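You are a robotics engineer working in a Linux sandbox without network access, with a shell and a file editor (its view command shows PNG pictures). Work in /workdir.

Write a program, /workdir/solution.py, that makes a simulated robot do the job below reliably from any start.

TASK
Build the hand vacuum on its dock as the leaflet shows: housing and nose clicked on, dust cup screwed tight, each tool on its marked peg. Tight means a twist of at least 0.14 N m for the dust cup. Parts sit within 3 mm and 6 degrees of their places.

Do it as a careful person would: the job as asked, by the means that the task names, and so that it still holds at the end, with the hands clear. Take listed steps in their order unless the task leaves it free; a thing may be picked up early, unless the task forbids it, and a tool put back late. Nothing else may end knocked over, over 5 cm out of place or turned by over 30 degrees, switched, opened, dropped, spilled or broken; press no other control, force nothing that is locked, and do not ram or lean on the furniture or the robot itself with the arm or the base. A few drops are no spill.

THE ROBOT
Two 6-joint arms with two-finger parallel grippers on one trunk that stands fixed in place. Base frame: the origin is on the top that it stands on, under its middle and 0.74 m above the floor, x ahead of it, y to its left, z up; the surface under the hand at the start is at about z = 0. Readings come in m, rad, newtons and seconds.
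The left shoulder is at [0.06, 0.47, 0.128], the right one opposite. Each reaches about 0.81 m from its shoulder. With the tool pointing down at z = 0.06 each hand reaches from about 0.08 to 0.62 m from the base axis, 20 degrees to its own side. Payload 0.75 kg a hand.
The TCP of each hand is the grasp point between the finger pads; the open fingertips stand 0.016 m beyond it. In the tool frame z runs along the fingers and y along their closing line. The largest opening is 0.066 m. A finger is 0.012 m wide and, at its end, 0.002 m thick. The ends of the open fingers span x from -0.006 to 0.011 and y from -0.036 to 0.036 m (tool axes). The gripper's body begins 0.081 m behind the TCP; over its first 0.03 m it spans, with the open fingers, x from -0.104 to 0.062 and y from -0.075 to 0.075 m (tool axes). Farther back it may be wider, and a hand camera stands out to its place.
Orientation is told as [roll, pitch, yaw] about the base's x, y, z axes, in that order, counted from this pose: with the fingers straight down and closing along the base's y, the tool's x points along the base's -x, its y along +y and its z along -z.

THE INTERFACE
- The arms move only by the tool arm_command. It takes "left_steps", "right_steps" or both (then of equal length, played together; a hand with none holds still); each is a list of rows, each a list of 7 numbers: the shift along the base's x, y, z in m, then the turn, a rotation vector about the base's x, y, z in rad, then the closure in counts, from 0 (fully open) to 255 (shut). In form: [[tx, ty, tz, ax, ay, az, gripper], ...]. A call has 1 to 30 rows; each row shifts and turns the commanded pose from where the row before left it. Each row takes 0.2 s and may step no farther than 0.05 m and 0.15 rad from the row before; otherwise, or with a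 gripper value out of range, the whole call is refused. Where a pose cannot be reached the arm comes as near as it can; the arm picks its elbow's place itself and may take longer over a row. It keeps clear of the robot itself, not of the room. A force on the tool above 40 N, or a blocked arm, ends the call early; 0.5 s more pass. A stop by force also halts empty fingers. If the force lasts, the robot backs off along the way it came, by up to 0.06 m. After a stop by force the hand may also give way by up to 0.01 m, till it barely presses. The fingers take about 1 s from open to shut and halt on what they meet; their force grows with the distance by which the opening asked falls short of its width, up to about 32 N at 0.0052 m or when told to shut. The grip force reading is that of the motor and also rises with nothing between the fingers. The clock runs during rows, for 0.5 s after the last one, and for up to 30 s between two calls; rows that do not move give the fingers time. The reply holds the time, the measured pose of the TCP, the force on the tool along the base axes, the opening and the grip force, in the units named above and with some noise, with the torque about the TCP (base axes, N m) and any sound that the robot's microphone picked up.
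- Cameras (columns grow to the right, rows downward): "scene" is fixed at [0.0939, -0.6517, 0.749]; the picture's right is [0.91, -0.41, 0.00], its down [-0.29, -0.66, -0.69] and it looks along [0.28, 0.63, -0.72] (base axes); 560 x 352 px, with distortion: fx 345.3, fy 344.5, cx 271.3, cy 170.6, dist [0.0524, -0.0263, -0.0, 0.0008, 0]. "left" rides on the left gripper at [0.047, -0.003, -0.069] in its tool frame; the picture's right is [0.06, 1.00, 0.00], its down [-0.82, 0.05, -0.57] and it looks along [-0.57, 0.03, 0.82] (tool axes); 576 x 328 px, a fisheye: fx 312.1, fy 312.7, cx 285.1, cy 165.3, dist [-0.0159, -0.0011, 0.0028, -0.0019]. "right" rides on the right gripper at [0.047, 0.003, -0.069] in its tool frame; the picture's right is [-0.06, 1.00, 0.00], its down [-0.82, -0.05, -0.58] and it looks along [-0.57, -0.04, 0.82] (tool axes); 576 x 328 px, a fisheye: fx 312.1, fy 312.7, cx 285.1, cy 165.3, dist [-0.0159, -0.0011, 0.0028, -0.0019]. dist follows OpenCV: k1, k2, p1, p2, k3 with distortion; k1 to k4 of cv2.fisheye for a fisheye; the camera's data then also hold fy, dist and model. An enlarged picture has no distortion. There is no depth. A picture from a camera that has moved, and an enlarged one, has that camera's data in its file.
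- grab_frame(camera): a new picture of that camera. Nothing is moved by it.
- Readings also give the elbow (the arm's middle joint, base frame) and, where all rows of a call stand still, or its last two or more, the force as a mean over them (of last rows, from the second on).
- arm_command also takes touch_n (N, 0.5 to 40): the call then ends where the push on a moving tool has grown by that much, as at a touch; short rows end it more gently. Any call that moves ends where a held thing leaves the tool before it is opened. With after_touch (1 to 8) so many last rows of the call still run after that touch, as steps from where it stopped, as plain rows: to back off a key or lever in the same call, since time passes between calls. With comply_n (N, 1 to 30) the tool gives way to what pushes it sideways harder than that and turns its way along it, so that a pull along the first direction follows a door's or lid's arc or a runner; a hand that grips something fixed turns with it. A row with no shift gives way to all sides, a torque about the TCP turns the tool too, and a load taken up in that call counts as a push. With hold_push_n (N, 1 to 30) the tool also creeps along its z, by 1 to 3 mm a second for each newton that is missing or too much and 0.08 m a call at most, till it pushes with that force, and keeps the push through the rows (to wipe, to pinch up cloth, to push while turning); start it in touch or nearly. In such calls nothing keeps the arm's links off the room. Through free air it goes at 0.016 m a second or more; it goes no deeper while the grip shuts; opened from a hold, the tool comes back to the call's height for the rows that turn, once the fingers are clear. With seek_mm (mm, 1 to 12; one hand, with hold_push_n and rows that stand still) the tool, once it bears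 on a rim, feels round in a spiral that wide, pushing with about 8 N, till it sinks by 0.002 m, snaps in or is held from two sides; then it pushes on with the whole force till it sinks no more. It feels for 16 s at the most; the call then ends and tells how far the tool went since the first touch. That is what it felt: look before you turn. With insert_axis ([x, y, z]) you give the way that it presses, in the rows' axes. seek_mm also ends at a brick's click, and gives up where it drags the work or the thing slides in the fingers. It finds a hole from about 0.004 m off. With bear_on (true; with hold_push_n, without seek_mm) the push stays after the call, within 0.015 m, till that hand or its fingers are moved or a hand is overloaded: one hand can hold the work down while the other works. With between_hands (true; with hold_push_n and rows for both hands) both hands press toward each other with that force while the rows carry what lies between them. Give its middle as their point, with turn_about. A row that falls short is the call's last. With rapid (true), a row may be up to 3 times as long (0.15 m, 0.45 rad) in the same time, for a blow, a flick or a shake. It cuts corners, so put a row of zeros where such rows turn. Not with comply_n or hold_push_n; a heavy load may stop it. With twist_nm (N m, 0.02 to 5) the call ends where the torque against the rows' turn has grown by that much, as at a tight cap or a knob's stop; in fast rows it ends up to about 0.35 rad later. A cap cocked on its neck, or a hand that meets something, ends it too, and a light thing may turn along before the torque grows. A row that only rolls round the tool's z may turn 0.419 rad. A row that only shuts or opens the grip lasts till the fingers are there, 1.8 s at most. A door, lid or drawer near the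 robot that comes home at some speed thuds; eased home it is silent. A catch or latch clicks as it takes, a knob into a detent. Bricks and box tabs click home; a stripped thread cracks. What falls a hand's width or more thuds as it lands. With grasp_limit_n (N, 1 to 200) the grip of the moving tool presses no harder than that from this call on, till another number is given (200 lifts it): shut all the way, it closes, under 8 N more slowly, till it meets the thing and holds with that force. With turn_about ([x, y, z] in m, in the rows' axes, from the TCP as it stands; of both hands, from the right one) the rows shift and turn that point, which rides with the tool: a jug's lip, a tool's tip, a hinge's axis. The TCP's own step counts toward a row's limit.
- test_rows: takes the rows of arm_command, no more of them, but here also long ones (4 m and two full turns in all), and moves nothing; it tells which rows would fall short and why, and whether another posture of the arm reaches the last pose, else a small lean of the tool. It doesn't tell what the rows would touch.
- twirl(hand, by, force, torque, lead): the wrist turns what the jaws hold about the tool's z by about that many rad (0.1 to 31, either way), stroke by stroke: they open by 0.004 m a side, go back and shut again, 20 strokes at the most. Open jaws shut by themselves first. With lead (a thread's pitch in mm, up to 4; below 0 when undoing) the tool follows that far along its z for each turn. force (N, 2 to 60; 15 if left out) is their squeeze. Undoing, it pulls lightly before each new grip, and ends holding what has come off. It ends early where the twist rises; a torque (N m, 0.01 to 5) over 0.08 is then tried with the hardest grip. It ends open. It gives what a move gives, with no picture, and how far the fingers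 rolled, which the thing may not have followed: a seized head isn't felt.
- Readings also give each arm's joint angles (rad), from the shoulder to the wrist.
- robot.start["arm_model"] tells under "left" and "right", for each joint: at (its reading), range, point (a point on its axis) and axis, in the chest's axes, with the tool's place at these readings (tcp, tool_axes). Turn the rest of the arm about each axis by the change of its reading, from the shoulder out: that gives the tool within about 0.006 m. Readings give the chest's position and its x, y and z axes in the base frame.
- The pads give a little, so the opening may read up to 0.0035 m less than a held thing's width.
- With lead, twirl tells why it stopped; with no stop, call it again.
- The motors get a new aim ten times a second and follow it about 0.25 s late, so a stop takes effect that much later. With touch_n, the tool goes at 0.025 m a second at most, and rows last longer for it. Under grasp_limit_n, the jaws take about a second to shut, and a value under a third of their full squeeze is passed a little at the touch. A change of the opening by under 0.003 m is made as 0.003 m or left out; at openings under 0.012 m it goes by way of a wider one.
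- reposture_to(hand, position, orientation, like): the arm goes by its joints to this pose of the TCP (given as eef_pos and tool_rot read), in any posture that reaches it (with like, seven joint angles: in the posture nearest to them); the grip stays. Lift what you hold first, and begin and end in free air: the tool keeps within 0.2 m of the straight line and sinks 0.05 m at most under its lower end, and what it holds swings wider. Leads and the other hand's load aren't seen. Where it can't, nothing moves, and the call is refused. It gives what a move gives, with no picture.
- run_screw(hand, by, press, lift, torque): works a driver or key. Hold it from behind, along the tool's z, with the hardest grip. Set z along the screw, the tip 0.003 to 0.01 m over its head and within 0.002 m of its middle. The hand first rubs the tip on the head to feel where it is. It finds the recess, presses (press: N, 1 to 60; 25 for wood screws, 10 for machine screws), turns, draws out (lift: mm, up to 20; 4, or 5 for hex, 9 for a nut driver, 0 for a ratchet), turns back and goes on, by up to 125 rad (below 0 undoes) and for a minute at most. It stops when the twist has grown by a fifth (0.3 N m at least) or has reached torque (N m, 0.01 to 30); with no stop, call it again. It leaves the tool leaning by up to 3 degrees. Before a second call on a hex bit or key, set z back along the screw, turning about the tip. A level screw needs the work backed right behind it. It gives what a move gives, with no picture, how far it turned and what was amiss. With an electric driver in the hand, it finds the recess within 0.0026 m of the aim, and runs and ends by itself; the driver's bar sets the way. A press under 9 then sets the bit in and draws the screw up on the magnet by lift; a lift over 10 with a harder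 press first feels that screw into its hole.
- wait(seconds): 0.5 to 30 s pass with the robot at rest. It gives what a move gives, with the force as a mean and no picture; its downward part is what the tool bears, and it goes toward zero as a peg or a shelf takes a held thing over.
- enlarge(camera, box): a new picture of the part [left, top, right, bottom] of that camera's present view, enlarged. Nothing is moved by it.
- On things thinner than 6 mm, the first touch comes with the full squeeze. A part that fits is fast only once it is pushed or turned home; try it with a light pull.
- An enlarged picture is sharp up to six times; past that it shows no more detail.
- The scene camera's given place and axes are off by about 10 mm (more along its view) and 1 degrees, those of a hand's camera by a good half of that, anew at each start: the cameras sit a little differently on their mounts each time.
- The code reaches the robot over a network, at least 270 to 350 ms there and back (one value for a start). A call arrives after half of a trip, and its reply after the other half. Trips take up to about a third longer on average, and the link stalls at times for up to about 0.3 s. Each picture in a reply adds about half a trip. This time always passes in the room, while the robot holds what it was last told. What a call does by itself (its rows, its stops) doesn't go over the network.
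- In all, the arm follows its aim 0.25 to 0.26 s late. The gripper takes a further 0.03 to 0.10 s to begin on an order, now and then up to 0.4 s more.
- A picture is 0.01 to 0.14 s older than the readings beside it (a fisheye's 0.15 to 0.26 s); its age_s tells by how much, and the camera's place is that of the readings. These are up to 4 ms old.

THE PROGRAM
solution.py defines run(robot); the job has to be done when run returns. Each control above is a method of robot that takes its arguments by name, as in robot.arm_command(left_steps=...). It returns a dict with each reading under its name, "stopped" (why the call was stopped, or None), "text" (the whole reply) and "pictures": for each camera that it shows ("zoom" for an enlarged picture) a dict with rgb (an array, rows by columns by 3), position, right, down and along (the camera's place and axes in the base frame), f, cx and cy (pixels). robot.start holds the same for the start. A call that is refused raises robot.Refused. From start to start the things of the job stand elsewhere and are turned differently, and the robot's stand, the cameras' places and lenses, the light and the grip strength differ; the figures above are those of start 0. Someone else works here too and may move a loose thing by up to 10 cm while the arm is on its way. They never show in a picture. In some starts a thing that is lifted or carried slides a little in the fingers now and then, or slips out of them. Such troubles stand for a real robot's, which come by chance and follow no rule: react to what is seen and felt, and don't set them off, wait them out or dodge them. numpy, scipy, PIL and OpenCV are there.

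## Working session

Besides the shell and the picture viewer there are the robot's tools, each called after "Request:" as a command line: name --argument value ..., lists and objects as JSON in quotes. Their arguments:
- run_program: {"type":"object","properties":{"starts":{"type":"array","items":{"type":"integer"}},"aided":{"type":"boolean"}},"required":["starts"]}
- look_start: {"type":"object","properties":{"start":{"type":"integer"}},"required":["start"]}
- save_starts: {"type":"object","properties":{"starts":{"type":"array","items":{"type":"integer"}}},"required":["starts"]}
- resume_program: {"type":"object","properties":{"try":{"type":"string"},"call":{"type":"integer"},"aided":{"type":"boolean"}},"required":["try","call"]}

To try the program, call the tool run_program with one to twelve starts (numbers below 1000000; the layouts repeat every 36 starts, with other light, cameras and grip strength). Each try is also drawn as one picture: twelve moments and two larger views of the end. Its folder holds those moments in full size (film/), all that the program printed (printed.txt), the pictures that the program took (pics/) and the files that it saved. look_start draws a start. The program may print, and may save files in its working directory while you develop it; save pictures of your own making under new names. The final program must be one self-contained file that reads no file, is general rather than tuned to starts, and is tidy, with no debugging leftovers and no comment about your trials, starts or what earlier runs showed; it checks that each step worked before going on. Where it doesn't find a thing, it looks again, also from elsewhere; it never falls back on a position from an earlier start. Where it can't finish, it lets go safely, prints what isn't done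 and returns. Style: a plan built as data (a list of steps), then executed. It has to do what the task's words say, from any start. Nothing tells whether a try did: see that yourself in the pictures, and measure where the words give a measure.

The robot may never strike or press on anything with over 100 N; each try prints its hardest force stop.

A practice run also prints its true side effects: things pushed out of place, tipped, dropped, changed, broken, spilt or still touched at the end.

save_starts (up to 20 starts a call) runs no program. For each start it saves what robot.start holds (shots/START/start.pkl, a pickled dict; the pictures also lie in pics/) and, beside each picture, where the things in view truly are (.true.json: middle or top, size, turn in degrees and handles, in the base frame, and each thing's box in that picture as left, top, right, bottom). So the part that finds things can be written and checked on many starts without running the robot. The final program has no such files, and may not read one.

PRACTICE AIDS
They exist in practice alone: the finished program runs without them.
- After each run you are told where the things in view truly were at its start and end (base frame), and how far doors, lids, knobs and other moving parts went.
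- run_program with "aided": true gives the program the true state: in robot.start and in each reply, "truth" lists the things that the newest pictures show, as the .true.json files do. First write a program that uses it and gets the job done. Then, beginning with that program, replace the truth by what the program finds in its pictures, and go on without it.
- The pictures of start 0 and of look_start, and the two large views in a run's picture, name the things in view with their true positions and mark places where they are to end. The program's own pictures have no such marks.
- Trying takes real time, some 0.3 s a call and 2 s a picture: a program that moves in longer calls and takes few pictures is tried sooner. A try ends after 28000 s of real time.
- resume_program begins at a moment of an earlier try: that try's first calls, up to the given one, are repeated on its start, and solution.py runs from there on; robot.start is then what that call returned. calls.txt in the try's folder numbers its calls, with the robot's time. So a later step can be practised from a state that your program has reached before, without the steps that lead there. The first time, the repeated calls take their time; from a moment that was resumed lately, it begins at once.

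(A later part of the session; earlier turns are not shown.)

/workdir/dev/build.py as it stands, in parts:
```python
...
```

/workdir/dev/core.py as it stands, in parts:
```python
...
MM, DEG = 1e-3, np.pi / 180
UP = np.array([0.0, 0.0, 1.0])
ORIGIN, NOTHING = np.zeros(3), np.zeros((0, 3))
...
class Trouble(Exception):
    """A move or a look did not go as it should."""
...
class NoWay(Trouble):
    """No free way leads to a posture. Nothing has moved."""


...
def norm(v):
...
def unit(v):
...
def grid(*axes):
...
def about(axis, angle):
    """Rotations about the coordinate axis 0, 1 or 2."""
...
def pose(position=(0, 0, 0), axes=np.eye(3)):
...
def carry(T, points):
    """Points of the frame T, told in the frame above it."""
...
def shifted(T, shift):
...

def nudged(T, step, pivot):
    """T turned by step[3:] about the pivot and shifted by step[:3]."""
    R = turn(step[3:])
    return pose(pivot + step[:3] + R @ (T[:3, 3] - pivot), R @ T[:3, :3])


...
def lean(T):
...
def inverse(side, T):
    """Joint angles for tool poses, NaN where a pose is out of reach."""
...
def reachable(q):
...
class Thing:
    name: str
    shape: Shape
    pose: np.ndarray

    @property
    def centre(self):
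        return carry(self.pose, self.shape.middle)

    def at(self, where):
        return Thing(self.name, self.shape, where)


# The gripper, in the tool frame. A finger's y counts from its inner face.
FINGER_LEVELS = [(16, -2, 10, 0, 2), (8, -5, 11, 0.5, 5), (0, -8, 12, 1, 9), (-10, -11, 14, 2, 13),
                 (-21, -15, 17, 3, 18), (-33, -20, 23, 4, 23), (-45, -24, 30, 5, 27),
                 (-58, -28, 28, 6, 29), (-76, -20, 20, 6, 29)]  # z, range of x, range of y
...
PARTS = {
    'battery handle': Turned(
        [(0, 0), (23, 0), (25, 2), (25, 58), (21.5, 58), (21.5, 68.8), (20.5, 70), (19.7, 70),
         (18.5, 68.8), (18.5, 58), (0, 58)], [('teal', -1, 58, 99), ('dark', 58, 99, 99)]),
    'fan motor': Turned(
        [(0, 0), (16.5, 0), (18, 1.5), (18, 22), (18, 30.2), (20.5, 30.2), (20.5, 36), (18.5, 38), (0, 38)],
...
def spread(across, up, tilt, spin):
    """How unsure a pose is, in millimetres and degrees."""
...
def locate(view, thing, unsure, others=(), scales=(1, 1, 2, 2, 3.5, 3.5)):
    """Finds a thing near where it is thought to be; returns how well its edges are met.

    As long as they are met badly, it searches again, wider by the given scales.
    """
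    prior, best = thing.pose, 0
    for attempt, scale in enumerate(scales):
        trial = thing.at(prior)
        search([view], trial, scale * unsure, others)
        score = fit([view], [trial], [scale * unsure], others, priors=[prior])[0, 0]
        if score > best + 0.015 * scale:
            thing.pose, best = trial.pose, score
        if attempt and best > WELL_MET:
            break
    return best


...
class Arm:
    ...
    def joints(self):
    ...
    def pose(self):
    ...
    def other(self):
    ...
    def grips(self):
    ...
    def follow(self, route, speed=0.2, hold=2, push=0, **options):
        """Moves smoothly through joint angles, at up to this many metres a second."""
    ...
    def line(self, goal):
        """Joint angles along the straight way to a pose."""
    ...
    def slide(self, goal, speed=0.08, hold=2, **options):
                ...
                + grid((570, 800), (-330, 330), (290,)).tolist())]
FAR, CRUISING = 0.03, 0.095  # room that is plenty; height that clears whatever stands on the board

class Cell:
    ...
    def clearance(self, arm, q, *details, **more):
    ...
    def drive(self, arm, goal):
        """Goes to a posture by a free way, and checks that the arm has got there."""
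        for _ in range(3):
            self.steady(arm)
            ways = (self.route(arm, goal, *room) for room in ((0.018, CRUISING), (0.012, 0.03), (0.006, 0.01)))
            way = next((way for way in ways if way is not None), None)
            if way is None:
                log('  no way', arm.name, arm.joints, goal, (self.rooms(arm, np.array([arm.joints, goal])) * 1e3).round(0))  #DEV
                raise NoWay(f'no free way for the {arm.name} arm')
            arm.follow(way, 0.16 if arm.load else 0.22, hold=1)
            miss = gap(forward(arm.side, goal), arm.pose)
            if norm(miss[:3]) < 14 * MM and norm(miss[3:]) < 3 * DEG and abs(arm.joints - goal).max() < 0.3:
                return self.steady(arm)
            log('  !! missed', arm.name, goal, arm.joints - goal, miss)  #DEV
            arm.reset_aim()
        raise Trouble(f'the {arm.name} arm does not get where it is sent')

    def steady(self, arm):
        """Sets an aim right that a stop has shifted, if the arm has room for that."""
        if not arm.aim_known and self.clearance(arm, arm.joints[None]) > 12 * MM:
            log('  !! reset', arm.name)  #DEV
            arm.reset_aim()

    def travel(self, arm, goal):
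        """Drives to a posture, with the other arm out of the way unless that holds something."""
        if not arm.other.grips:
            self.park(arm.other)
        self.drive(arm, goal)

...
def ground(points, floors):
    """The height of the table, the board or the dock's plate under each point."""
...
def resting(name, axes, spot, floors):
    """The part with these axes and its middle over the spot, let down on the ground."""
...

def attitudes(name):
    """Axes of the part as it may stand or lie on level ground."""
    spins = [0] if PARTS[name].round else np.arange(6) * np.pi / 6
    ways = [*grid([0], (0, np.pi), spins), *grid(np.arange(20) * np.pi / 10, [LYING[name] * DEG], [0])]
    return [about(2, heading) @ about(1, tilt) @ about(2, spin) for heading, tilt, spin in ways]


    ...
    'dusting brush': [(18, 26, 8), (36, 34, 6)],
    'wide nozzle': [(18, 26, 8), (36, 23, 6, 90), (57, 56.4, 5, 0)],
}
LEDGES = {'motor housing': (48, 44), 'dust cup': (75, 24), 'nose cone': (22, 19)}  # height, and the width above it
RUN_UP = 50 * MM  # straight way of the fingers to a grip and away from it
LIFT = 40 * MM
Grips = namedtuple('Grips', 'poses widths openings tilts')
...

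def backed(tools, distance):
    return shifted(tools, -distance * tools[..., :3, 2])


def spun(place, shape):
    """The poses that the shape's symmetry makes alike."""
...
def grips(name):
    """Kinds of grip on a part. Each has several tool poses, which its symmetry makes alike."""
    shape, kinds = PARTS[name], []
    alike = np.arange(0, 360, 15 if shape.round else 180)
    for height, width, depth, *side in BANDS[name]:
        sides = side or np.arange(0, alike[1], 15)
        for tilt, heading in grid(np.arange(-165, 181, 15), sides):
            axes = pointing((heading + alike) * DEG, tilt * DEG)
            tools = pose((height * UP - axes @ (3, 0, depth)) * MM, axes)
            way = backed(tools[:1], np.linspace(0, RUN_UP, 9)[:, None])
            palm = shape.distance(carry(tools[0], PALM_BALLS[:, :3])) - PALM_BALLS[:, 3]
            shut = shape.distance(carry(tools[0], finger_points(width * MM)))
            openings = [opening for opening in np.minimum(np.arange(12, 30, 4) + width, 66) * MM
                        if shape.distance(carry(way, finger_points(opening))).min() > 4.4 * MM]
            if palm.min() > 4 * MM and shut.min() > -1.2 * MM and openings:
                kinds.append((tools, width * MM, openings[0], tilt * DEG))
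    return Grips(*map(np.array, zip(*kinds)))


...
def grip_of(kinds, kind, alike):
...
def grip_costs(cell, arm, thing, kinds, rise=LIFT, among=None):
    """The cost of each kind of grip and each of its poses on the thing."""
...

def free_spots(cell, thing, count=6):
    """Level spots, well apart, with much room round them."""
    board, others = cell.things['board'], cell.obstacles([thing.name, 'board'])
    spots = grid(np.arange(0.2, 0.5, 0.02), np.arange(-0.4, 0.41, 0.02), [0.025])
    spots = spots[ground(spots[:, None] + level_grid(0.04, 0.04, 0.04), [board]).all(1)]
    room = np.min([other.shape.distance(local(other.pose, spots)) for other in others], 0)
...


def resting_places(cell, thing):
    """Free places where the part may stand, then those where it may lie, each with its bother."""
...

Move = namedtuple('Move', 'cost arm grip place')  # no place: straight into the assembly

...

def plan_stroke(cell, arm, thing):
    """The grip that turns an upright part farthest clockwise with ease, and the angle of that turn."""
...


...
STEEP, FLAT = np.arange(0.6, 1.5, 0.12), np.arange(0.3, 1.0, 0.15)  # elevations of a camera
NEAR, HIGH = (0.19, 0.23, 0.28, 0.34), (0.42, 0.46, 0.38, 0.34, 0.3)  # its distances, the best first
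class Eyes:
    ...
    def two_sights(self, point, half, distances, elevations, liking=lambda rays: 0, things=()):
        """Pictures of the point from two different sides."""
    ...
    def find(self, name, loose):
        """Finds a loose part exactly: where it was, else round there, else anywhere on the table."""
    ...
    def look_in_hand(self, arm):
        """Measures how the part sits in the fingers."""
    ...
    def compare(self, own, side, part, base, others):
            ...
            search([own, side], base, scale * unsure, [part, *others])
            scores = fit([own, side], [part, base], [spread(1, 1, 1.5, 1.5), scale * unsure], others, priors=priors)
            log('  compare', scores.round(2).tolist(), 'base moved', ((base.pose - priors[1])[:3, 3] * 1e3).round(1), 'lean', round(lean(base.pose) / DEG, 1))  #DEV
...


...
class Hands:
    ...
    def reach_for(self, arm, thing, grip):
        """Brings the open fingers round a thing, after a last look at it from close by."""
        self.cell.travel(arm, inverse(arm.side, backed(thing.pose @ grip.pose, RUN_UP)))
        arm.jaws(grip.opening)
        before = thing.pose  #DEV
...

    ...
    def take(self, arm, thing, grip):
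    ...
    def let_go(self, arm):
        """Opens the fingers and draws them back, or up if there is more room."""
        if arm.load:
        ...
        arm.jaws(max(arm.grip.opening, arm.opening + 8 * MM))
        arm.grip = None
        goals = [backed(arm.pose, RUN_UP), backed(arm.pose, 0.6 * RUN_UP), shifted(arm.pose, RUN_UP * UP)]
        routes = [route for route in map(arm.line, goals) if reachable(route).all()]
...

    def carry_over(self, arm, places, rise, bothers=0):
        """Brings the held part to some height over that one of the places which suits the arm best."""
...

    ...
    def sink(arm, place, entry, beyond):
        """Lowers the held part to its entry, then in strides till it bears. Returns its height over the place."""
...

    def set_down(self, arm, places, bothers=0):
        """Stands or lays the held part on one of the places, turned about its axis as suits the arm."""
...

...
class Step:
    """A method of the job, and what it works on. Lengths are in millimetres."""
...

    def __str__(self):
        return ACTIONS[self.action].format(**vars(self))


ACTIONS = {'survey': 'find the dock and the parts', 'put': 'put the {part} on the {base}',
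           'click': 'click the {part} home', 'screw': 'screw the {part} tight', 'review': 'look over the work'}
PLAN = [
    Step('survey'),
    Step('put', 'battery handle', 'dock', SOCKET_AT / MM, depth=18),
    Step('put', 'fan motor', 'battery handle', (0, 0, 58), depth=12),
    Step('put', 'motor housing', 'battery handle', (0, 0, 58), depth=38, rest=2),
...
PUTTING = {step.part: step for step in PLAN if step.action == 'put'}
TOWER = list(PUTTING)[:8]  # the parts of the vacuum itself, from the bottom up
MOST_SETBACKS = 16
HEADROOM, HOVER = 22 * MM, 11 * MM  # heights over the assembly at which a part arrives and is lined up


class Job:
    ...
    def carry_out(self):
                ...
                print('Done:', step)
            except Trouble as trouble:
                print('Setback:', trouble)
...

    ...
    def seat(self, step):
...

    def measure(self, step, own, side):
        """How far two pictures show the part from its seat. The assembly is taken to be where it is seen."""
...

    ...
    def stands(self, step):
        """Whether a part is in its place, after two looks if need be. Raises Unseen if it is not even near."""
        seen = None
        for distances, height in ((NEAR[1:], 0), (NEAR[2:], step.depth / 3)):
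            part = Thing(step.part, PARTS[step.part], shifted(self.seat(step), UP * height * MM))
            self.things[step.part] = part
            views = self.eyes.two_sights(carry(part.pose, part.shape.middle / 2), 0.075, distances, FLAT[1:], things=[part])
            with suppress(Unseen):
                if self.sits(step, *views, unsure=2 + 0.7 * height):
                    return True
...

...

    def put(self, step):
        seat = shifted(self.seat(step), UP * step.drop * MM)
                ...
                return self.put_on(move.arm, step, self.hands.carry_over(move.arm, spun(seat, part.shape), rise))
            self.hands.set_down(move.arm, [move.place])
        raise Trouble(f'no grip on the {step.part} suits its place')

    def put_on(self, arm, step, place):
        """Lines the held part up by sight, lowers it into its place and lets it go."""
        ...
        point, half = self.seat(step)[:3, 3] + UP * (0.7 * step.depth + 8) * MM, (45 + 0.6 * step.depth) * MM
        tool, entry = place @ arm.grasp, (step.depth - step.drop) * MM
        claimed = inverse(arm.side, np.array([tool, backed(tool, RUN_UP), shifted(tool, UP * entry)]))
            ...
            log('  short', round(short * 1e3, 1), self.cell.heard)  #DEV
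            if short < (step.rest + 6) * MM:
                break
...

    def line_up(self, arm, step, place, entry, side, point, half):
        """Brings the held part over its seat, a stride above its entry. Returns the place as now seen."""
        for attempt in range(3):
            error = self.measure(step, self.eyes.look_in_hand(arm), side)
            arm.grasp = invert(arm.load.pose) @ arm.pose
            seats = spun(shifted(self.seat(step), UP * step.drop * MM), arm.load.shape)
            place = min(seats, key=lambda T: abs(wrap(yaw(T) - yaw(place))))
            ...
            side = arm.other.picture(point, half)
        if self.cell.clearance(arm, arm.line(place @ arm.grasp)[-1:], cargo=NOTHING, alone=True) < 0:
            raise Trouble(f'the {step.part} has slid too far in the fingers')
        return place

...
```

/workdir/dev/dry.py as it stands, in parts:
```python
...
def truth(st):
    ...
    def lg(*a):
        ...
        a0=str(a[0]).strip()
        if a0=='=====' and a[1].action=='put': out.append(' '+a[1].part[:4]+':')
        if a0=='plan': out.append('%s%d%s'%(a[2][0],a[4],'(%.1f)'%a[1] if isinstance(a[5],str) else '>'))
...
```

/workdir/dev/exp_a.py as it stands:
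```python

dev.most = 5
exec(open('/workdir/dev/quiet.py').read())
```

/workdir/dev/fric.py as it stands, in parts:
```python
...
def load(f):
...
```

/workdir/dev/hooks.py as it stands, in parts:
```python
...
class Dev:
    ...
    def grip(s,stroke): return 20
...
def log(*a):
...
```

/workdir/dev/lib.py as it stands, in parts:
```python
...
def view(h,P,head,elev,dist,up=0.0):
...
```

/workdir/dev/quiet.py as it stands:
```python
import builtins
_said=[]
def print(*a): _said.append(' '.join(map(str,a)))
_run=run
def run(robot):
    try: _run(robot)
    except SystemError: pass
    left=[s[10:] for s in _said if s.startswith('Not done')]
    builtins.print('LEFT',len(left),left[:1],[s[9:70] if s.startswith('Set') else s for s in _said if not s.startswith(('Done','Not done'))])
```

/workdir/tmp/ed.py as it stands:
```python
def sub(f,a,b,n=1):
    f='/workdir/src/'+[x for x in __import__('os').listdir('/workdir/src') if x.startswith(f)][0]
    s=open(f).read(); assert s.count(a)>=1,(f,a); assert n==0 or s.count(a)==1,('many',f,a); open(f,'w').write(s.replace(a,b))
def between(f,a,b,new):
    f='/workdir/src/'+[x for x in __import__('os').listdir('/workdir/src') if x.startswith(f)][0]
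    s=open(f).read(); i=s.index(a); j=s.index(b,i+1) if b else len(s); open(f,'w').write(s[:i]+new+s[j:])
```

```bash
cd /workdir/tmp; cat > f1.py <<'EOF'
from ed import *
# 1. wide nozzle
sub('h',"'wide nozzle': [(18, 26, 8), (36, 23, 6, 90), (57, 56.4, 5, 0)],","'wide nozzle': [(12.5, 26, 10, 0), (18, 26, 8), (36, 23, 6, 90), (57, 56.4, 5, 0)],")
sub('h',"RUN_UP = 50 * MM","TILTS = np.r_[-165:181:15, -52.5, 52.5]  # degrees between the fingers and the part's downward axis\nRUN_UP = 50 * MM")
sub('h',"grid(np.arange(-165, 181, 15), sides)","grid(TILTS, sides)")
# 2. planning on the model's ground, three-step plans, moves that only set a part down
between('h',"Move = namedtuple","def plan_stroke",'''def grounded(cell, thing):
    """The part on the ground that it is seen just above or in, as the arms misjudge heights a little."""
    rise = resting(thing.name, thing.pose[:3, :3], thing.centre, cell.floors).centre - thing.centre
    return thing.at(shifted(thing.pose, rise * (norm(rise) < 6 * MM)))


Move = namedtuple('Move', 'cost arm grip place')  # no place: straight into the assembly


def plan_move(cell, thing, seat, rise, direct=True):
    """The next grip on a part, and where to set it down first if no grip suits its seat as well."""
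    kinds = grips(thing.name)
    upright = abs(kinds.tilts) < 95 * DEG
    liking = 0.6 * ((abs(kinds.tilts) - 35 * DEG) / (50 * DEG)) ** 2 + 0.3 * (kinds.tilts < 0)

    def costs(part, rise=LIFT, among=None):
        return np.array([grip_costs(cell, arm, part, kinds, rise, among) for arm in cell.arms])

    def cheapest(rest, place=None):
        totals = now.min(2) + rest
        k, kind = np.unravel_index(totals.argmin(), totals.shape)
        return Move(totals[k, kind], cell.arms[k], grip_of(kinds, kind, now[k, kind].argmin()), place)

    now = costs(grounded(cell, thing))
    to_go = costs(thing.at(seat), rise, upright).min(2) + liking  # for each arm and kind of grip
    best = cheapest(to_go + (0 if direct else np.inf))
    for bother, down in resting_places(cell, thing):
        if best.cost < bother + 0.7:
            break
        useful = np.isfinite(now).any((0, 2)) | np.isfinite(to_go).any(0) | upright & (lean(down.pose) < DEG)
        there = costs(down, among=useful).min(2)
        there += bother + min((there + to_go).min(), 20 + 10 * norm(down.centre - seat[:3, 3]))
        best, to_go = min(best, cheapest(there, down.pose), key=lambda move: move.cost), np.minimum(to_go, there)
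    if not np.isfinite(best.cost):
        raise NoWay(f'no grip on the {thing.name}')
    return best


''')
# 3. setting down
between('j',"    def set_down","    def free",'''    def has_room(self, arm, place):
        """Whether the hand, as it now holds the part, stays clear of all else with the part in this place."""
        return self.cell.clearance(arm, inverse(arm.side, place @ arm.grasp)[None], cargo=NOTHING, alone=True) > 0

    def set_down(self, arm, places, bothers):
        """Stands or lays the held part on one of the places, turned about its axis as suits the arm."""
        turned = np.concatenate([spun(place, PARTS[arm.load.name]) for place in places])
        for _ in range(3):
            place = self.carry_over(arm, turned, LIFT, np.repeat(bothers, len(turned) // len(places)))
            with suppress(Unseen):
                self.eyes.look_in_hand(arm)
            if self.has_room(arm, place):
                arm.slide(shifted(place, 15 * MM * UP) @ arm.grasp, 0.06)
                self.sink(arm, place, 3 * MM, 6 * MM)
                return self.let_go(arm)
        raise NoWay(f'the {arm.load.name} keeps sliding in the fingers')

    def put_aside(self, arm):
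        """Sets the held part down at a free spot: standing or lying, else as it is held."""
        part = arm.load
        bothers, places = zip(*((bother, down.pose) for bother, down in resting_places(self.cell, part)))
        with suppress(NoWay):
            return self.set_down(arm, places, bothers)
        axes = about(2, np.arange(12) * np.pi / 6) @ part.pose[:3, :3]
        places = np.array([resting(part.name, own, spot, self.cell.floors).pose
                           for spot in free_spots(self.cell, part) for own in axes])
        for height in (0, 6 * MM, 14 * MM):
            with suppress(NoWay):
                return self.set_down(arm, shifted(places, height * UP), np.zeros(len(places)))
        raise NoWay(f'the {part.name} cannot be set down')

''')
sub('k',"self.hands.set_down(move.arm, [move.place])","self.hands.set_down(move.arm, [move.place], [0])")
sub('k',"""        if self.cell.clearance(arm, arm.line(place @ arm.grasp)[-1:], cargo=NOTHING, alone=True) < 0:
""","""        if not self.hands.has_room(arm, place):
""")
# 4. foam
sub('k',"if short < (step.rest + 6) * MM:","if short < (step.rest + 6 + step.drop / 2) * MM:")
# 5. secure
between('k',"    def put(self, step):","    def put_on",'''    def secure(self, step):
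        """Moves parts that might roll off the board to its free spots, the nearest to its edge first."""
        leeways = {name: leeway(self.things[name], self.things['board']) for name in self.loose if name in self.things}
        log('leeways', {k: round(v * 1e3) for k, v in leeways.items() if v < 1})  #DEV
        for name in sorted(leeways, key=leeways.get):
            if leeways[name] < ROLL:
                self.fetch(PUTTING[name], direct=False)

    def fetch(self, step, direct=True):
        """Takes a part. Returns the arm if its grip suits the part's place, else sets the part down for a new one."""
        part = self.eyes.find(step.part, self.loose)
        move = plan_move(self.cell, part, self.release(step), step.rise, direct)
        log('plan', round(move.cost, 2), move.arm.name, 'tilt', round(np.arccos(-move.grip.pose[2, 2]) / DEG), 'direct' if move.place is None else move.place[:3, 3])  #DEV
        self.done, self.cell.heard = {other for other in self.done if other.part != step.part}, ''
        self.hands.take(move.arm, part, move.grip)
        return move.arm if move.place is None else self.hands.set_down(move.arm, [move.place], [0])

    def put(self, step):
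        for _ in range(4):
            if arm := self.fetch(step):
                places = spun(self.release(step), PARTS[step.part])
                return self.put_on(arm, step, self.hands.carry_over(arm, places, step.rise))
        raise Trouble(f'no grip on the {step.part} suits its place')

''')
sub('k',"""    def __str__(self):
        return ACTIONS""","""    @property
    def entry(self):
        \"\"\"How far the hand lowers the part after that has met the assembly, in metres.\"\"\"
        return (self.depth - self.drop) * MM

    @property
    def rise(self):
        return self.entry + HEADROOM

    def __str__(self):
        return ACTIONS""")
sub('k',"""ACTIONS = {'survey': 'find the dock and the parts', 'put': 'put the {part} on the {base}',
           'click': 'click the {part} home', 'screw': 'screw the {part} tight', 'review': 'look over the work'}
""","""ACTIONS = {'survey': 'find the dock and the parts', 'secure': 'keep the parts from rolling off the board',
           'put': 'put the {part} on the {base}', 'click': 'click the {part} home',
           'screw': 'screw the {part} tight', 'review': 'look over the work'}
""")
sub('k',"    Step('survey'),\n","    Step('survey'),\n    Step('secure'),\n")
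sub('k',"MOST_SETBACKS = 16\n","MOST_SETBACKS = 16\nROLL = 20 * MM  # how far a lying part may roll by itself\n")
sub('k',"""    def measure(self, step, own, side):""","""    def release(self, step):
        \"\"\"Where the part is when the fingers let it go.\"\"\"
        return shifted(self.seat(step), UP * step.drop * MM)

    def measure(self, step, own, side):""")
sub('k',"tool, entry = place @ arm.grasp, (step.depth - step.drop) * MM","tool, entry = place @ arm.grasp, step.entry")
sub('k',"seats = spun(shifted(self.seat(step), UP * step.drop * MM), arm.load.shape)","seats = spun(self.release(step), PARTS[step.part])")
sub('g',"def attitudes(name):",'''def leeway(thing, board):
    """How far a part can roll either way before it leaves the board. Endless if it has no call to."""
    ends = carry(thing.pose, np.outer((0, thing.shape.height), UP))
    if not thing.shape.round or abs(thing.pose[2, 2]) > 0.7 or not ground(ends, [board]).any():
        return np.inf
    ways = np.arange(-60, 61) * MM
    off = ground(thing.centre + np.outer(ways, unit(np.cross(thing.pose[:3, 2], UP))), [board]) == 0
    return abs(ways[off]).min(initial=np.inf)


def attitudes(name):''')
# 6. spin of the slot nozzle
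sub('c',"""    prior, best = thing.pose, 0
""","""    prior, best = thing.pose, 0
    if thing.name == 'slot nozzle' and lean(prior) < 0.3 and unit(view.eye - thing.centre)[2] < 0.65:
        unsure = unsure * (1, 1, 1, 1, 1, 0.05)  # its spin shows only from above
""")
sub('i',"[spread(1, 1, 1.5, 1.5), scale * unsure]","[spread(1, 1, 1.5, 0.2), scale * unsure]")
sub('k',"""            views = self.eyes.two_sights(carry(part.pose, part.shape.middle / 2), 0.075, distances, FLAT[1:], things=[part])
""","""            views = self.eyes.two_sights(carry(part.pose, part.shape.middle / 2), 0.075, distances,
                                         FLAT[1:] if part.shape.round else STEEP[2:], things=[part])
""")
# 7. aim
sub('j',"""        arm.grip = None
        goals""","""        arm.grip, arm.aim_known = None, False
        goals""")
EOF
python3 f1.py; cd ..; python3 dev/build.py core; cat dev/t_yaw.py; grep -n "secure\|PLAN\[:1\]" dev/*.py | grep -v core.py
```

```text
from dry import truth
from fake import *
import glob,re,importlib
for run in sorted(glob.glob('/workdir/runs/017_start*')):
    st=int(run.split('start')[1]); T=truth(st)
    for n in ('slot nozzle','wide nozzle'):
        o=[]
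        for tag in ('look','take'):
            f=sorted(glob.glob(run+'/v*_%s_%s.pkl'%(tag,n.replace(' ','_'))))
            if not f or T[n].get('tilt'): continue
            d=pickle.load(open(f[0],'rb')); P=list(d['things'].values())[0]; D=pickle.load(open(run+'/cp_put_battery_handle.pkl','rb'))['things']['dock']
            o.append('%s %.1f'%(tag,wrap(yaw(P)-yaw(D)-(T[n]['yaw']-T['charging dock']['yaw'])*DEG,np.pi)/DEG))
        print(run[-7:],n[:4],o,end=' ')
    print()
dev/dry.py:59:        job.things.clear(); job.things.update(world(st,np.random.default_rng(st))); job.done=set(PLAN[:1])
```

```bash
cd /workdir/tmp; cat > f2.py <<'EOF'
from ed import *
sub('c',"""    if thing.name == 'slot nozzle' and lean(prior) < 0.3 and unit(view.eye - thing.centre)[2] < 0.65:
        unsure = unsure * (1, 1, 1, 1, 1, 0.05)  # its spin shows only from above
""","""    over = unit(view.eye - carry(prior, thing.shape.height * UP))[2]
    if thing.name == 'slot nozzle' and lean(prior) < 0.3 and over < 0.5:
        unsure = unsure * (1, 1, 1, 1, 1, 0.05)  # its spin shows only from above
""")
sub('k',"if leeways[name] < ROLL:","if leeways[name] < ROLL and self.cell.setbacks < 2:")
EOF
python3 f2.py; cd ..; python3 dev/build.py core; cd dev; sed -i "s/if a0=='=====' and a\[1\].action=='put'/if a0=='leeways': out.append(str({k:v for k,v in a[1].items() if v<20}))\n        if a0=='=====' and a[1].action=='put'/" dry.py; (python3 dry.py $(seq 0 17) > ../tmp/f1.txt 2>&1 &  python3 dry.py $(seq 18 35) > ../tmp/f2.txt 2>&1; wait); cat ../tmp/f1.txt ../tmp/f2.txt | cut -c1-420
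```

```text
0 {} batt:l30(0.0) fan :l30(0.1) moto:l60(0.2)[r15 0.1] foam:l45(0.7) plea:l105>l45(0.5) mesh:r30(0.0) dust:r75(0.8)[l75 0.1][r30 by 120 0.8] nose:r30(0.0)[r25 0.1] slot:r30(0.3) dust:r45(0.4) wide:r30(0.4) | left 0 cpu 17 s, robot 748 s, 109 pics
1 {} batt:l30(0.0) fan :l30(0.0) moto:l45(0.0)[l15 0.1] foam:l15(0.6) plea:l30(0.0) mesh:r30(0.3) dust:r45(0.1)[r75 0.1][l15 by 120 0.8] nose:r30(0.0)[l15 0.1] slot:r45(0.1) dust:r30(0.0) wide:r30(0.0) | left 0 cpu 14 s, robot 692 s, 104 pics
2 {'dust cup': 18}r60> batt:l45(0.3) fan :r30(0.0) moto:l60(0.2)[r15 0.1] foam:l52(0.8) plea:l52(0.3) mesh:r30(0.0) dust:r30(0.1)[l75 0.1][r30 by 105 0.9] nose:r30(0.1)[r15 0.1] slot:r52(0.6) dust:r30(0.0) wide:r60(1.3) | left 0 cpu 12 s, robot 746 s, 109 pics
3 {} batt:r45(0.0) fan :l30(0.3) moto:l45(0.0)[r15 0.1] foam:l45(0.7) plea:l45(0.0) mesh:r75(0.5) dust:r75(0.4)[l75 0.1][r30 by 120 0.8] nose:r30(0.0)[r15 0.1] slot:r30(0.7) dust:r90>l45(0.4) wide:l52(1.9) | left 0 cpu 20 s, robot 757 s, 109 pics
4 {'dust cup': 11}r60> batt:l30(0.0) fan :l30(0.2) moto:l52(0.2)[r15 0.1] foam:r30(0.7) plea:l45(0.1) mesh:r30(0.0) dust:r30(0.1)[l90 0.1][r30 by 120 0.8] nose:r30(0.0)[r25 0.1] slot:r45(0.1) dust:r30(0.0) wide:r30(0.1) | left 0 cpu 14 s, robot 718 s, 109 pics
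5 {'motor housing': 13}l52> batt:l52(0.1) fan :l30(0.2) moto:l30(0.0)[l15 0.1] foam:l15(0.6) plea:l30(0.1) mesh:r90(1.1) dust:r45(0.2)[r90 0.1][l15 by 120 0.7]<<no free way for the left arm>>[r75 0.1][l0 by 90 2.0]<<no free way for the left arm>>[r75 0.1][l15 by 105 1.2] nose:r45(0.2)[l25 0.2] slot:r45(0.3) dust:r45(0.1) wide:r30(0.3) | left 0 cpu 15 s, robot 821 s, 119 pics
6 {'dust cup': 0}r60> batt:l30(0.2) fan :l30(0.0) moto:l45(0.0)[l15 0.1] foam:l15(0.6) plea:l30(0.0) mesh:l30(0.0) dust:l45(0.1)[r75 0.1][l15 by 120 0.8] nose:r45(0.1)[l15 0.1] slot:r45(0.0) dust:r30(0.0) wide:r15(0.1) | left 0 cpu 16 s, robot 744 s, 109 pics
7 {} batt:r30(0.0) fan :l45(0.1) moto:l52(0.1)[r15 0.1] foam:l45(0.7) plea:l45(0.0) mesh:r30(0.0) dust:r75(1.2)[l90 0.0][r0 by 120 0.6] nose:r30(0.0)[r15 0.1] slot:r52(0.1) dust:r52(1.3) wide:r105>r52>l30(0.0) | left 0 cpu 24 s, robot 798 s, 114 pics
8 {'motor housing': 17}l45> batt:l30(0.0) fan :l30(0.0) moto:l30(0.0)[l15 0.1] foam:l15(0.6) plea:l30(0.0) mesh:l30(0.0) dust:r75(0.8)[r90 0.0][l30 by 120 0.8] nose:r45(0.1)[l25 0.1] slot:r45(0.1) dust:r52(2.9) wide:r30(0.0) | left 0 cpu 15 s, robot 720 s, 109 pics
9 {} batt:r30(0.0) fan :r30(0.0) moto:l52(0.1)[r15 0.1] foam:l45(0.7) plea:l45(0.0) mesh:r30(0.0) dust:r45(0.1)[l75 0.1][r52 by 45 1.9] nose:r30(0.0)[r25 0.1] slot:r15(0.5) dust:r52(1.0) wide:r30(0.5)<<the right camera gets no view>> | left 0 cpu 22 s, robot 784 s, 114 pics
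10 {'motor housing': 0}l45> batt:l30(0.0) fan :l30(0.1) moto:l30(0.0)[l15 0.1] foam:r45(0.7) plea:l30(0.0) mesh:l45(0.0) dust:r60(0.3)[r75 0.1][l0 by 90 1.3] nose:r52(0.3)[l15 0.1] slot:r45(0.1) dust:r30(0.0) wide:r30(0.0) | left 0 cpu 14 s, robot 726 s, 109 pics
11 {} batt:r30(0.0) fan :l52(0.4) moto:l52(0.2)[r15 0.1] foam:l60(0.9) plea:l60(0.4) mesh:r30(0.0) dust:r45(0.1)[l75 0.1][r30 by 105 0.9] nose:r30(0.0)[r15 0.1] slot:r45(0.0) dust:r45(0.3) wide:r15(0.1) | left 0 cpu 13 s, robot 697 s, 104 pics
12 {} batt:l60(1.9) fan :l30(0.0) moto:l45(0.0)[l15 0.1] foam:l15(0.7) plea:l30(0.0) mesh:l30(0.0) dust:r45(0.4)[r75 0.1][l15 by 120 0.8] nose:r30(0.0)[l15 0.1] slot:l52(0.1) dust:r105>r45(0.7) wide:r30(0.1) | left 0 cpu 17 s, robot 756 s, 109 pics
13 {} batt:l30(0.0) fan :l30(0.0) moto:l60(0.2)[l15 0.1] foam:l15(0.6) plea:l30(0.0) mesh:l30(0.0) dust:r75(1.2)[r75 0.1][l15 by 120 0.8] nose:r30(0.0)[l15 0.1] slot:r45(0.1) dust:r30(0.0) wide:r30(0.0) | left 0 cpu 15 s, robot 690 s, 104 pics
14 {'dust cup': 5}r75> batt:l45(0.1) fan :l30(0.3) moto:l60(0.2)[r15 0.1] foam:l45(0.7) plea:l45(0.0) mesh:r30(0.0) dust:r45(0.1)[l75 0.1][r15 by 120 0.8] nose:r30(0.0)[r15 0.1] slot:r45(0.1) dust:r0(0.3) wide:r15(0.1) | left 0 cpu 21 s, robot 773 s, 109 pics
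15 {} batt:l15(0.3) fan :l30(0.0) moto:l45(0.4)[l15 0.1] foam:l0(0.5) plea:l30(0.0) mesh:r45(0.3) dust:r60(0.3)[r75 0.1][l15 by 120 0.8] nose:r45(0.0)[l15 0.1] slot:l60(0.2) dust:r105>r45(0.3) wide:r30(0.1) | left 0 cpu 20 s, robot 750 s, 109 pics
16 {} batt:l30(0.0) fan :l30(0.0) moto:l75(0.5)[r15 0.1] foam:r30(0.7) plea:l30(0.0) mesh:r90(0.8) dust:r45(0.1)[l90 0.1][r30 by 105 1.0] nose:r30(0.1)[l35 0.2] slot:r45(0.1) dust:r30(0.0) wide:r30(0.0) | left 0 cpu 14 s, robot 698 s, 104 pics
17 {} batt:l15(0.3) fan :l30(0.3) moto:l52(0.4)[l15 0.1] foam:l0(0.5) plea:l30(0.0) mesh:l30(0.0) dust:r52(0.1)[r75 0.1][l0 by 90 0.9] nose:r52(0.2)[l15 0.1] slot:r45(0.1) dust:r30(0.0) wide:r30(0.0) | left 0 cpu 15 s, robot 708 s, 104 pics
18 {} batt:l30(0.2) fan :l30(0.0) moto:l60(0.3)[l15 0.1] foam:l15(0.6) plea:l30(0.0) mesh:l30(0.0) dust:r60(0.7)[l75 0.1][r30 by 120 0.8] nose:r30(0.0)[l25 0.1] slot:r45(0.1) dust:r30(0.0) wide:r30(0.0) | left 0 cpu 17 s, robot 684 s, 104 pics
19 {} batt:l30(0.0) fan :l30(0.0) moto:l52(0.2)[l15 0.1] foam:l15(0.6) plea:l30(0.0) mesh:l30(0.0) dust:r45(0.1)[r75 0.1][l15 by 120 0.8] nose:r30(0.0)[l15 0.1] slot:r45(0.0) dust:r30(0.0) wide:r105>r52(1.1) | left 0 cpu 17 s, robot 726 s, 109 pics
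20 {'motor housing': 19}l45> batt:l30(0.1) fan :l30(0.0) moto:l30(0.0)[l15 0.1] foam:l15(0.6) plea:l30(0.0) mesh:l30(0.0) dust:r60(0.2)[r75 0.1][l15 by 120 0.8] nose:r30(0.0)[l15 0.1] slot:r45(0.0) dust:r30(0.0) wide:r30(0.0) | left 0 cpu 15 s, robot 717 s, 109 pics
21 {} batt:r30(0.0) fan :l45(0.2) moto:l45(0.0)[l15 0.1] foam:l0(0.6) plea:l30(0.0) mesh:r30(0.0) dust:r45(1.0)[r75 0.1][l15 by 120 0.8] nose:r30(0.0)[l15 0.1] slot:r45(0.2) dust:r30(0.0) wide:r30(0.0) | left 0 cpu 15 s, robot 703 s, 104 pics
22 {} batt:l30(0.0) fan :l30(0.0) moto:l52(0.1)[r15 0.1] foam:l30(0.7) plea:l30(0.0) mesh:r30(0.0) dust:r45(0.1)[l90 0.1][r30 by 105 0.9] nose:r30(0.1)[l35 0.2] slot:r45(0.0) dust:r30(0.0) wide:r60(1.2) | left 0 cpu 13 s, robot 718 s, 104 pics
23 {} batt:l30(0.0) fan :l30(0.1) moto:l45(0.0)[l15 0.1] foam:r15(0.7) plea:l30(0.0) mesh:l30(0.0) dust:r52(0.1)[r75 0.1][l15 by 120 0.8] nose:r30(0.0)[l15 0.1] slot:r45(0.0) dust:r30(0.0) wide:r15(0.1) | left 0 cpu 16 s, robot 701 s, 104 pics
24 {} batt:l30(0.0) fan :l30(0.0) moto:l52(0.1)[l15 0.1] foam:r15(0.7) plea:l30(0.0) mesh:l30(0.0) dust:r52(0.1)[r75 0.1][l15 by 120 0.8] nose:r30(0.0)[l15 0.1] slot:r45(0.1) dust:r30(0.0) wide:r30(0.0) | left 0 cpu 16 s, robot 694 s, 104 pics
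25 {'dust cup': 0}r60> batt:l30(0.0) fan :l30(0.0) moto:l45(0.3)[l15 0.1] foam:l15(0.6) plea:l30(0.0) mesh:r45(0.1) dust:r30(0.1)[r75 0.1][l30 by 120 0.8] nose:r30(0.1)[l15 0.1] slot:r45(0.1) dust:r135>r45(1.1) wide:r30(0.7) | left 0 cpu 19 s, robot 775 s, 114 pics
26 {'dust cup': 0}r45> batt:l30(0.1) fan :l30(0.0) moto:l45(0.1)[l15 0.1] foam:r15(0.7) plea:l52(0.6) mesh:r30(0.0) dust:r30(0.2)[r75 0.1][l15 by 120 0.8] nose:r30(0.0)[l15 0.1] slot:r45(0.1) dust:r30(0.0) wide:r15(0.1) | left 0 cpu 14 s, robot 755 s, 109 pics
27 {'motor housing': 2}l45> batt:l30(0.0) fan :l30(0.2) moto:l30(0.0)[l15 0.1] foam:l15(0.6) plea:l30(0.0) mesh:r30(0.1) dust:r60(0.2)[r75 0.1][l60 by 45 2.0] nose:r45(0.0)[l25 0.1] slot:r45(0.0) dust:r30(0.0) wide:r60>l30(0.0) | left 0 cpu 17 s, robot 793 s, 114 pics
28 {} batt:r30(0.0) fan :l30(0.1) moto:l45(0.0)[l15 0.1] foam:l0(0.6) plea:l30(0.0) mesh:r45(0.1) dust:r90(1.4)[r75 0.1][l15 by 120 0.8] nose:r30(0.0)[l15 0.1] slot:r45(0.0) dust:r30(0.0) wide:r52(0.9) | left 0 cpu 15 s, robot 719 s, 104 pics
29 {} batt:l30(0.1) fan :l30(0.1) moto:l52(0.1)[l15 0.1] foam:l15(0.6) plea:l90(2.1) mesh:r30(0.0) dust:r52(0.1)[r75 0.1][l60 by 45 2.3] nose:r30(0.0)[l25 0.1] slot:r45(0.0) dust:r30(0.0) wide:r30(0.0) | left 0 cpu 14 s, robot 734 s, 104 pics
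30 {} batt:l30(0.0) fan :l30(0.2) moto:l45(0.0)[l15 0.1] foam:l0(0.5) plea:l30(0.0) mesh:l30(0.0) dust:r45(0.2)[r75 0.1][l15 by 120 0.8] nose:r30(0.0)[l15 0.1] slot:r45(0.1) dust:r30(0.0) wide:r30(0.0) | left 0 cpu 13 s, robot 699 s, 104 pics
31 {} batt:l30(0.2) fan :l52(0.1) moto:l45(0.0)[r15 0.1] foam:l30(0.7) plea:l30(0.0) mesh:r30(0.2) dust:r45(0.1)[l75 0.1][r15 by 120 0.8] nose:r30(0.0)[r15 0.1] slot:r45(0.1) dust:r30(0.1) wide:r60>r15(0.2) | left 0 cpu 15 s, robot 742 s, 109 pics
32 {} batt:l30(0.0) fan :l30(0.1) moto:l75(0.7)[l15 0.1] foam:l15(0.6) plea:l30(0.0) mesh:l30(0.0) dust:r45(0.1)[r75 0.1][l15 by 120 0.8] nose:r30(0.0)[l15 0.1] slot:r45(0.0) dust:r135>r45(0.3) wide:r30(0.0) | left 0 cpu 19 s, robot 731 s, 109 pics
33 {} batt:l30(0.0) fan :l30(0.0) moto:l75(0.4)[l15 0.1] foam:l15(0.6) plea:l30(0.0) mesh:l30(0.0) dust:r60(0.3)[r90 0.0][l15 by 105 1.0] nose:r45(0.3)[l25 0.1] slot:r45(0.1) dust:r30(0.0) wide:r30(0.0) | left 0 cpu 14 s, robot 707 s, 104 pics
34 {} batt:l60(0.4) fan :l30(0.0) moto:l45(0.0)[l15 0.1] foam:l0(0.5) plea:l30(0.0) mesh:r30(0.0) dust:r45(0.1)[r75 0.1][l15 by 120 0.8] nose:r30(0.0)[l15 0.1] slot:r45(0.1) dust:r30(0.0) wide:r15(0.1) | left 0 cpu 16 s, robot 694 s, 104 pics
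35 {} batt:r30(0.0) fan :l75(0.7) moto:l75(0.7)[l15 0.1] foam:l15(0.6) plea:l30(0.0) mesh:r75(0.8) dust:r75(0.8)[r75 0.1][l15 by 120 0.8] nose:r30(0.0)[l15 0.1] slot:r45(0.1) dust:r75(0.9) wide:r15(0.2) | left 0 cpu 15 s, robot 698 s, 104 pics
```

```bash
cd /workdir/dev; V=1 python3 dry.py 5 2>&1 | grep -A22 "screw the dust cup" | grep -v "follow\|settle" | head -40 | cut -c1-330
```

```text
===== screw the dust cup tight
  grip motor housing right 90 0.05
  !! reset right
reach motor housing right score 0.5 share 0.7 [0. 0. 0. 0. 0. 0.]
  shut 0.05 for 0.05 0.0
  stroke left tilt 15 by 120 cost 0.7 [ 0.9992  0.4815  1.0868 -0.2239  1.4366  1.0315] [ 0.8272  0.525   1.0146  0.2485  1.5192 -1.2523]
  no way left [ 0.2188 -0.5721  1.8615  0.0162  1.6528 -0.0782] [ 1.0218  0.4688  0.9459 -0.2251  1.5914  1.0193] [[257.  52. 303.  30.  30.  30.  30.  30.  30.  30.  30.  30.  30.  30.  30.  30.  30.  30.  30.  30.]
 [204.  55.  51.  30.  30.  30.  30.  30.  30.  30.  30.  30.  37.  34.  16.   9.  -3.  33.  30.  80.]]
##### TROUBLE no free way for the left arm
   at [('carry_out', 2073), ('screw', 2292), ('reach_for', 1848), ('travel', 1130), ('drive', 1111)]
  !! reset right
dock again [[0.5 0.5]] [0. 0. 0. 0. 0. 0.]
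  compare [[0.5, 0.5], [0.5, 0.5]] base moved [0. 0. 0.] lean 0.0
   error [0. 0. 0.] lean 0.0 yaw 0.0
===== screw the dust cup tight
  grip motor housing right 75 0.08
reach motor housing right score 0.5 share 0.7 [0. 0. 0. 0. 0. 0.]
  shut 0.05 for 0.05 0.0
  stroke left tilt 60 by 60 cost 1.75 [ 0.7419  0.1132  1.9103  1.2978  0.4891 -1.5609] [ 0.5822  0.6366  1.0864  1.0237  1.6532 -1.796 ]
reach dust cup left score 0.5 share 0.7 [0. 0. 0. 0. 0. 0.]
  shut 0.05 for 0.05 0.2
    turn 9 0.0 off [  0.   0.  -0.   0.   0. -15.] [ 0.4 -0.9  0.4  0.   0.   0. ] [-0.9  0.  -0.6  0.   0.   0. ] 
    turn 6 0.0 off [  0.   0.  -0.   0.   0. -30.] [ 0.4 -0.9  0.4  0.   0.   0. ] [-0.9  0.  -0.6  0.   0.   0. ] 
    turn 3 0.0 off [  0.   0.  -0.   0.  -0. -45.] [ 0.4 -0.9  0.4  0.   0.   0. ] [-0.9  0.  -0.6  0.   0.   0. ] 
    turn 0 0.0 off [  0.  -0.  -0.   0.   0. -60.] [ 0.4 -0.9  0.4  0.   0.   0. ] [-0.9  0.  -0.6  0.   0.   0. ] 
  shut 0.05 for 0.05 0.2
    turn 9 0.0 off [  0.   0.  -0.   0.   0. -15.] [ 0.4 -0.9  0.4  0.   0.   0. ] [-0.9  0.  -0.6  0.   0.   0. ] 
    turn 6 0.0 off [  0.   0.  -0.   0.   0. -30.] [ 0.4 -0.9  0.4  0.   0.   0. ] [-0.9  0.  -0.6  0.   0.   0. ] 
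    turn 3 0.0 off [  0.   0.  -0.   0.  -0. -45.] [ 0.4 -0.9  0.4  0.   0.   0. ] [-0.9  0.  -0.6  0.   0.   0. ] 
    turn 0 0.0 off [  0.  -0.  -0.   0.   0. -60.] [ 0.4 -0.9  0.4  0.   0.   0. ] [-0.9  0.  -0.6  0.   0.   0. ] 
```

```bash
cd /workdir/tmp; cat > f3.py <<'EOF'
from ed import *
sub('j',"""        self.cell.travel(arm, inverse(arm.side, backed(thing.pose @ grip.pose, RUN_UP)))
""","""        q = inverse(arm.side, backed(thing.pose @ grip.pose, RUN_UP * np.c_[[1, 1.3, 1.6]]))
        room = np.nan_to_num(self.cell.clearance(arm, q, alone=True), nan=-1)
        self.cell.travel(arm, q[np.argmax(np.minimum(room, 6 * MM))])
""")
sub('e',"""        \"\"\"Drives to a posture, with the other arm out of the way unless that holds something.\"\"\"
""","""        \"\"\"Drives to a posture, with the other arm out of the way unless that holds something.\"\"\"
        if not reachable(goal):
            raise NoWay(f'the {arm.name} arm does not reach')
""")
between('k',"        seen = None\n        for distances","            with suppress(Unseen):\n                if self.sits","""        seen, shape = None, PARTS[step.part]
        slope = -0.6 if shape.round else -0.9  # of the line of sight
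        for distances, height in ((NEAR[1:], 0), (NEAR[2:], step.depth / 3)):
            part = self.things[step.part] = Thing(step.part, shape, shifted(self.seat(step), UP * height * MM))
            views = self.eyes.two_sights(carry(part.pose, shape.middle / 2), 0.075, distances, np.r_[FLAT[1:], STEEP[4:]],
                                         lambda rays: 2 * abs(rays[:, 2] - slope), [part])
""")
sub('k',"except Trouble as trouble:","except (Trouble, ValueError) as trouble:")
EOF
python3 f3.py; cd ..; python3 dev/build.py core; cd dev;  python3 dry.py 5 9 27 29 | cut -c1-420; cd ..; python3 dev/build.py dev/exp_a.py
```

```text
5 {'motor housing': 13}l52> batt:l52(0.1) fan :l30(0.2) moto:l30(0.0)[l15 0.1] foam:l15(0.6) plea:l30(0.1) mesh:r90(1.1) dust:r45(0.2)[r90 0.1][l15 by 120 0.7] nose:r45(0.0)[l25 0.1] slot:r45(0.1) dust:r30(0.0) wide:r30(0.0) | left 0 cpu 15 s, robot 727 s, 109 pics
9 {} batt:r30(0.0) fan :r30(0.0) moto:l52(0.1)[r15 0.1] foam:l45(0.7) plea:l45(0.0) mesh:r30(0.0) dust:r45(0.1)[l75 0.1][r52 by 45 1.9] nose:r30(0.0)[r25 0.1] slot:r15(0.5) dust:r52(1.0) wide:r30(0.5)<<the right camera gets no view>> | left 0 cpu 17 s, robot 788 s, 114 pics
27 {'motor housing': 2}l45> batt:l30(0.0) fan :l30(0.2) moto:l30(0.0)[l15 0.1] foam:l15(0.6) plea:l30(0.0) mesh:r30(0.1) dust:r60(0.2)[r75 0.1][l60 by 45 2.0] nose:r45(0.0)[l25 0.1] slot:r45(0.0) dust:r30(0.0) wide:r60>l30(0.0) | left 0 cpu 14 s, robot 796 s, 114 pics
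29 {} batt:l30(0.1) fan :l30(0.1) moto:l52(0.1)[l15 0.1] foam:l15(0.6) plea:l90(2.1) mesh:r30(0.0) dust:r52(0.1)[r75 0.1][l60 by 45 2.3] nose:r30(0.0)[l25 0.1] slot:r45(0.0) dust:r30(0.0) wide:r30(0.0) | left 0 cpu 13 s, robot 737 s, 104 pics
2321 lines
```

```bash
cd /workdir/dev; V=1 python3 dry.py 9 2>&1 | grep -A26 "look over" | grep -v "follow\|settle" | head -24 | cut -c1-330; python3 - <<'EOF'
from dry import *
print(truth(9)['charging dock'])
EOF
```

```text
===== look over the work
  no way right [ 0.878   0.6699  0.9739  0.4992  1.3084 -1.2588] [ 0.6367  0.4292  0.9074  0.1642  1.7375 -1.1578] [[112.  67. 291.  30.  30.  29.  31.  31.  26.  20.  14.   8.   4.   8.  32.  35.  33.  30.  43.  30.]
 [231.  45. 953.  30. 147.  30.  30.  30.  42.  30.  40.  40.  41.  41.  30.  30.  30.  30.  32.  30.]]
  no way right [ 0.878   0.6699  0.9739  0.4992  1.3084 -1.2588] [ 0.8418  0.3215  1.0167  0.0208  1.7529 -0.3812] [[112.  67. 291.  30.  30.  29.  31.  31.  26.  20.  14.   8.   4.   8.  32.  35.  33.  30.  43.  30.]
 [245.  48. 953.  30.  30.  30.  30.  30.  30.  30.  47.  46.  48.  49.  30.  30.  30.  30.  30.  30.]]
  no way right [ 0.878   0.6699  0.9739  0.4992  1.3084 -1.2588] [ 0.5376  0.3418  1.1235  0.2826  1.5915 -1.2718] [[112.  67. 291.  30.  30.  29.  31.  31.  26.  20.  14.   8.   4.   8.  32.  35.  33.  30.  43.  30.]
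 [213.  53. 953.  30. 130.  30.  30.  30.  54.  46.  48.  46.  49.  51.  30.  30.  30.  30.  29.  30.]]
  no way right [ 0.878   0.6699  0.9739  0.4992  1.3084 -1.2588] [ 0.7766  0.414   0.872   0.0383  1.8157 -0.7407] [[112.  67. 291.  30.  30.  29.  31.  31.  26.  20.  14.   8.   4.   8.  32.  35.  33.  30.  43.  30.]
 [236.  44. 953.  30. 190.  30.  30.  30.  30.  30.  43.  40.  45.  39.  30.  30.  30.  30.  30.  30.]]
  no way right [ 0.878   0.6699  0.9739  0.4992  1.3084 -1.2588] [ 0.6952  0.243   1.1917  0.1287  1.5886 -0.8222] [[112.  67. 291.  30.  30.  29.  31.  31.  26.  20.  14.   8.   4.   8.  32.  35.  33.  30.  43.  30.]
 [231.  57. 953.  30. 184.  30.  30.  30.  46.  30.  44.  43.  44.  45.  30.  30.  30.  30.  29.  80.]]
##### TROUBLE the right camera gets no view
   at [('carry_out', 2077), ('review', 2188), ('check_assembly', 2161), ('find_dock', 1787), ('two_sights', 1695), ('sight', 1690)]
  !! reset right
dock again [[0.5 0.5]] [0. 0. 0. 0. 0. 0.]
  compare [[0.5, 0.5], [0.5, 0.5]] base moved [0. 0. 0.] lean 0.0
   error [0. 0. 0.] lean 0.0 yaw 0.0
  compare [[0.5, 0.5], [0.5, 0.5]] base moved [0. 0. 0.] lean 0.0
   error [0. 0. 0.] lean 0.0 yaw 0.0
--
===== look over the work
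dock again [[0.5 0.5]] [0. 0. 0. 0. 0. 0.]
  compare [[0.5, 0.5], [0.5, 0.5]] base moved [0. 0. 0.] lean 0.0
   error [0. 0. 0.] lean 0.0 yaw 0.0
{'name': 'charging dock', 'centre': [0.393, -0.026, 0.029], 'size': [0.24, 0.1, 0.034], 'yaw': 118.0, 'tilt': 0, 'foot_top_z': [0.012, 0.046], 'box': [28, -16, 241, 151]}
```

```bash
cd /workdir/tmp; cat > f4.py <<'EOF'
from ed import *
between('j',"        goals = [backed(arm.pose, RUN_UP)","    def carry_over","""        self.cell.withdraw(arm)

""")
sub('j','"""Opens the fingers and draws them back, or up if there is more room."""','"""Opens the fingers and draws them away."""')
sub('e',"""    def steady(self, arm):""",'''    def withdraw(self, arm):
        """Draws the hand straight back, or up where that gives it more room."""
        def worth(route):
            room = self.clearance(arm, route)
            return min(room[-1], 10 * MM) + 3 * min(room.min(), 2 * MM)

        goals = [shifted(backed(arm.pose, back * RUN_UP), up * RUN_UP * UP)
                 for back, up in ((1, 0), (1.3, 0), (0.7, 0.7), (0.6, 0), (0, 1), (0, 1.8))]
        routes = [route for route in map(arm.line, goals) if reachable(route).all()]
        if routes:
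            arm.follow(max(routes, key=worth), 0.08, hold=1)

    def steady(self, arm):''')
sub('e',"""        for _ in range(3):
            self.steady(arm)""","""        for attempt in range(3):
            self.steady(arm)""")
sub('e',"""            if way is None:
""","""            if way is None and not attempt and self.clearance(arm, arm.joints[None]) < 10 * MM:
                log('  !! withdraw', arm.name)  #DEV
                self.withdraw(arm)
                continue
            if way is None:
""")
sub('a','"""No free way leads to a posture. Nothing has moved."""','"""No free way leads to a posture."""')
sub('h',"RUN_UP = 50 * MM  # straight way of the fingers to a grip and away from it\n","")
sub('e',"FAR, CRUISING =","RUN_UP = 50 * MM  # straight way of the fingers to a grip and away from it\nFAR, CRUISING =")
sub('h','''def backed(tools, distance):
    return shifted(tools, -distance * tools[..., :3, 2])


''','')
sub('a','''def nudged(T''','''def backed(tools, distance):
    return shifted(tools, -distance * tools[..., :3, 2])


def nudged(T''')
EOF
python3 f4.py; cd ..; python3 dev/build.py core; cd dev; (python3 dry.py $(seq 0 17) > ../tmp/f1.txt 2>&1 &  python3 dry.py $(seq 18 35) > ../tmp/f2.txt 2>&1; wait); cat ../tmp/f1.txt ../tmp/f2.txt | grep -v "left 0 cpu" | cut -c1-420;  cat ../tmp/f1.txt ../tmp/f2.txt | grep  "<<" | cut -c1-420; cd ..; python3 dev/build.py dev/exp_a.py
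```

```text
2334 lines
```

```bash
cd /workdir; nohup sh -c 'for i in $(seq 1 200); do free -m | sed -n 2p; sleep 30; done' > tmp/mem.txt 2>&1 &
sleep 1; cat /workdir/tmp/mem.txt; df -h /workdir | tail -1
```

```text
Mem:            3984         338        3594          13         293        3645
/dev/vda        252G  5.3G   76G   7% /
```

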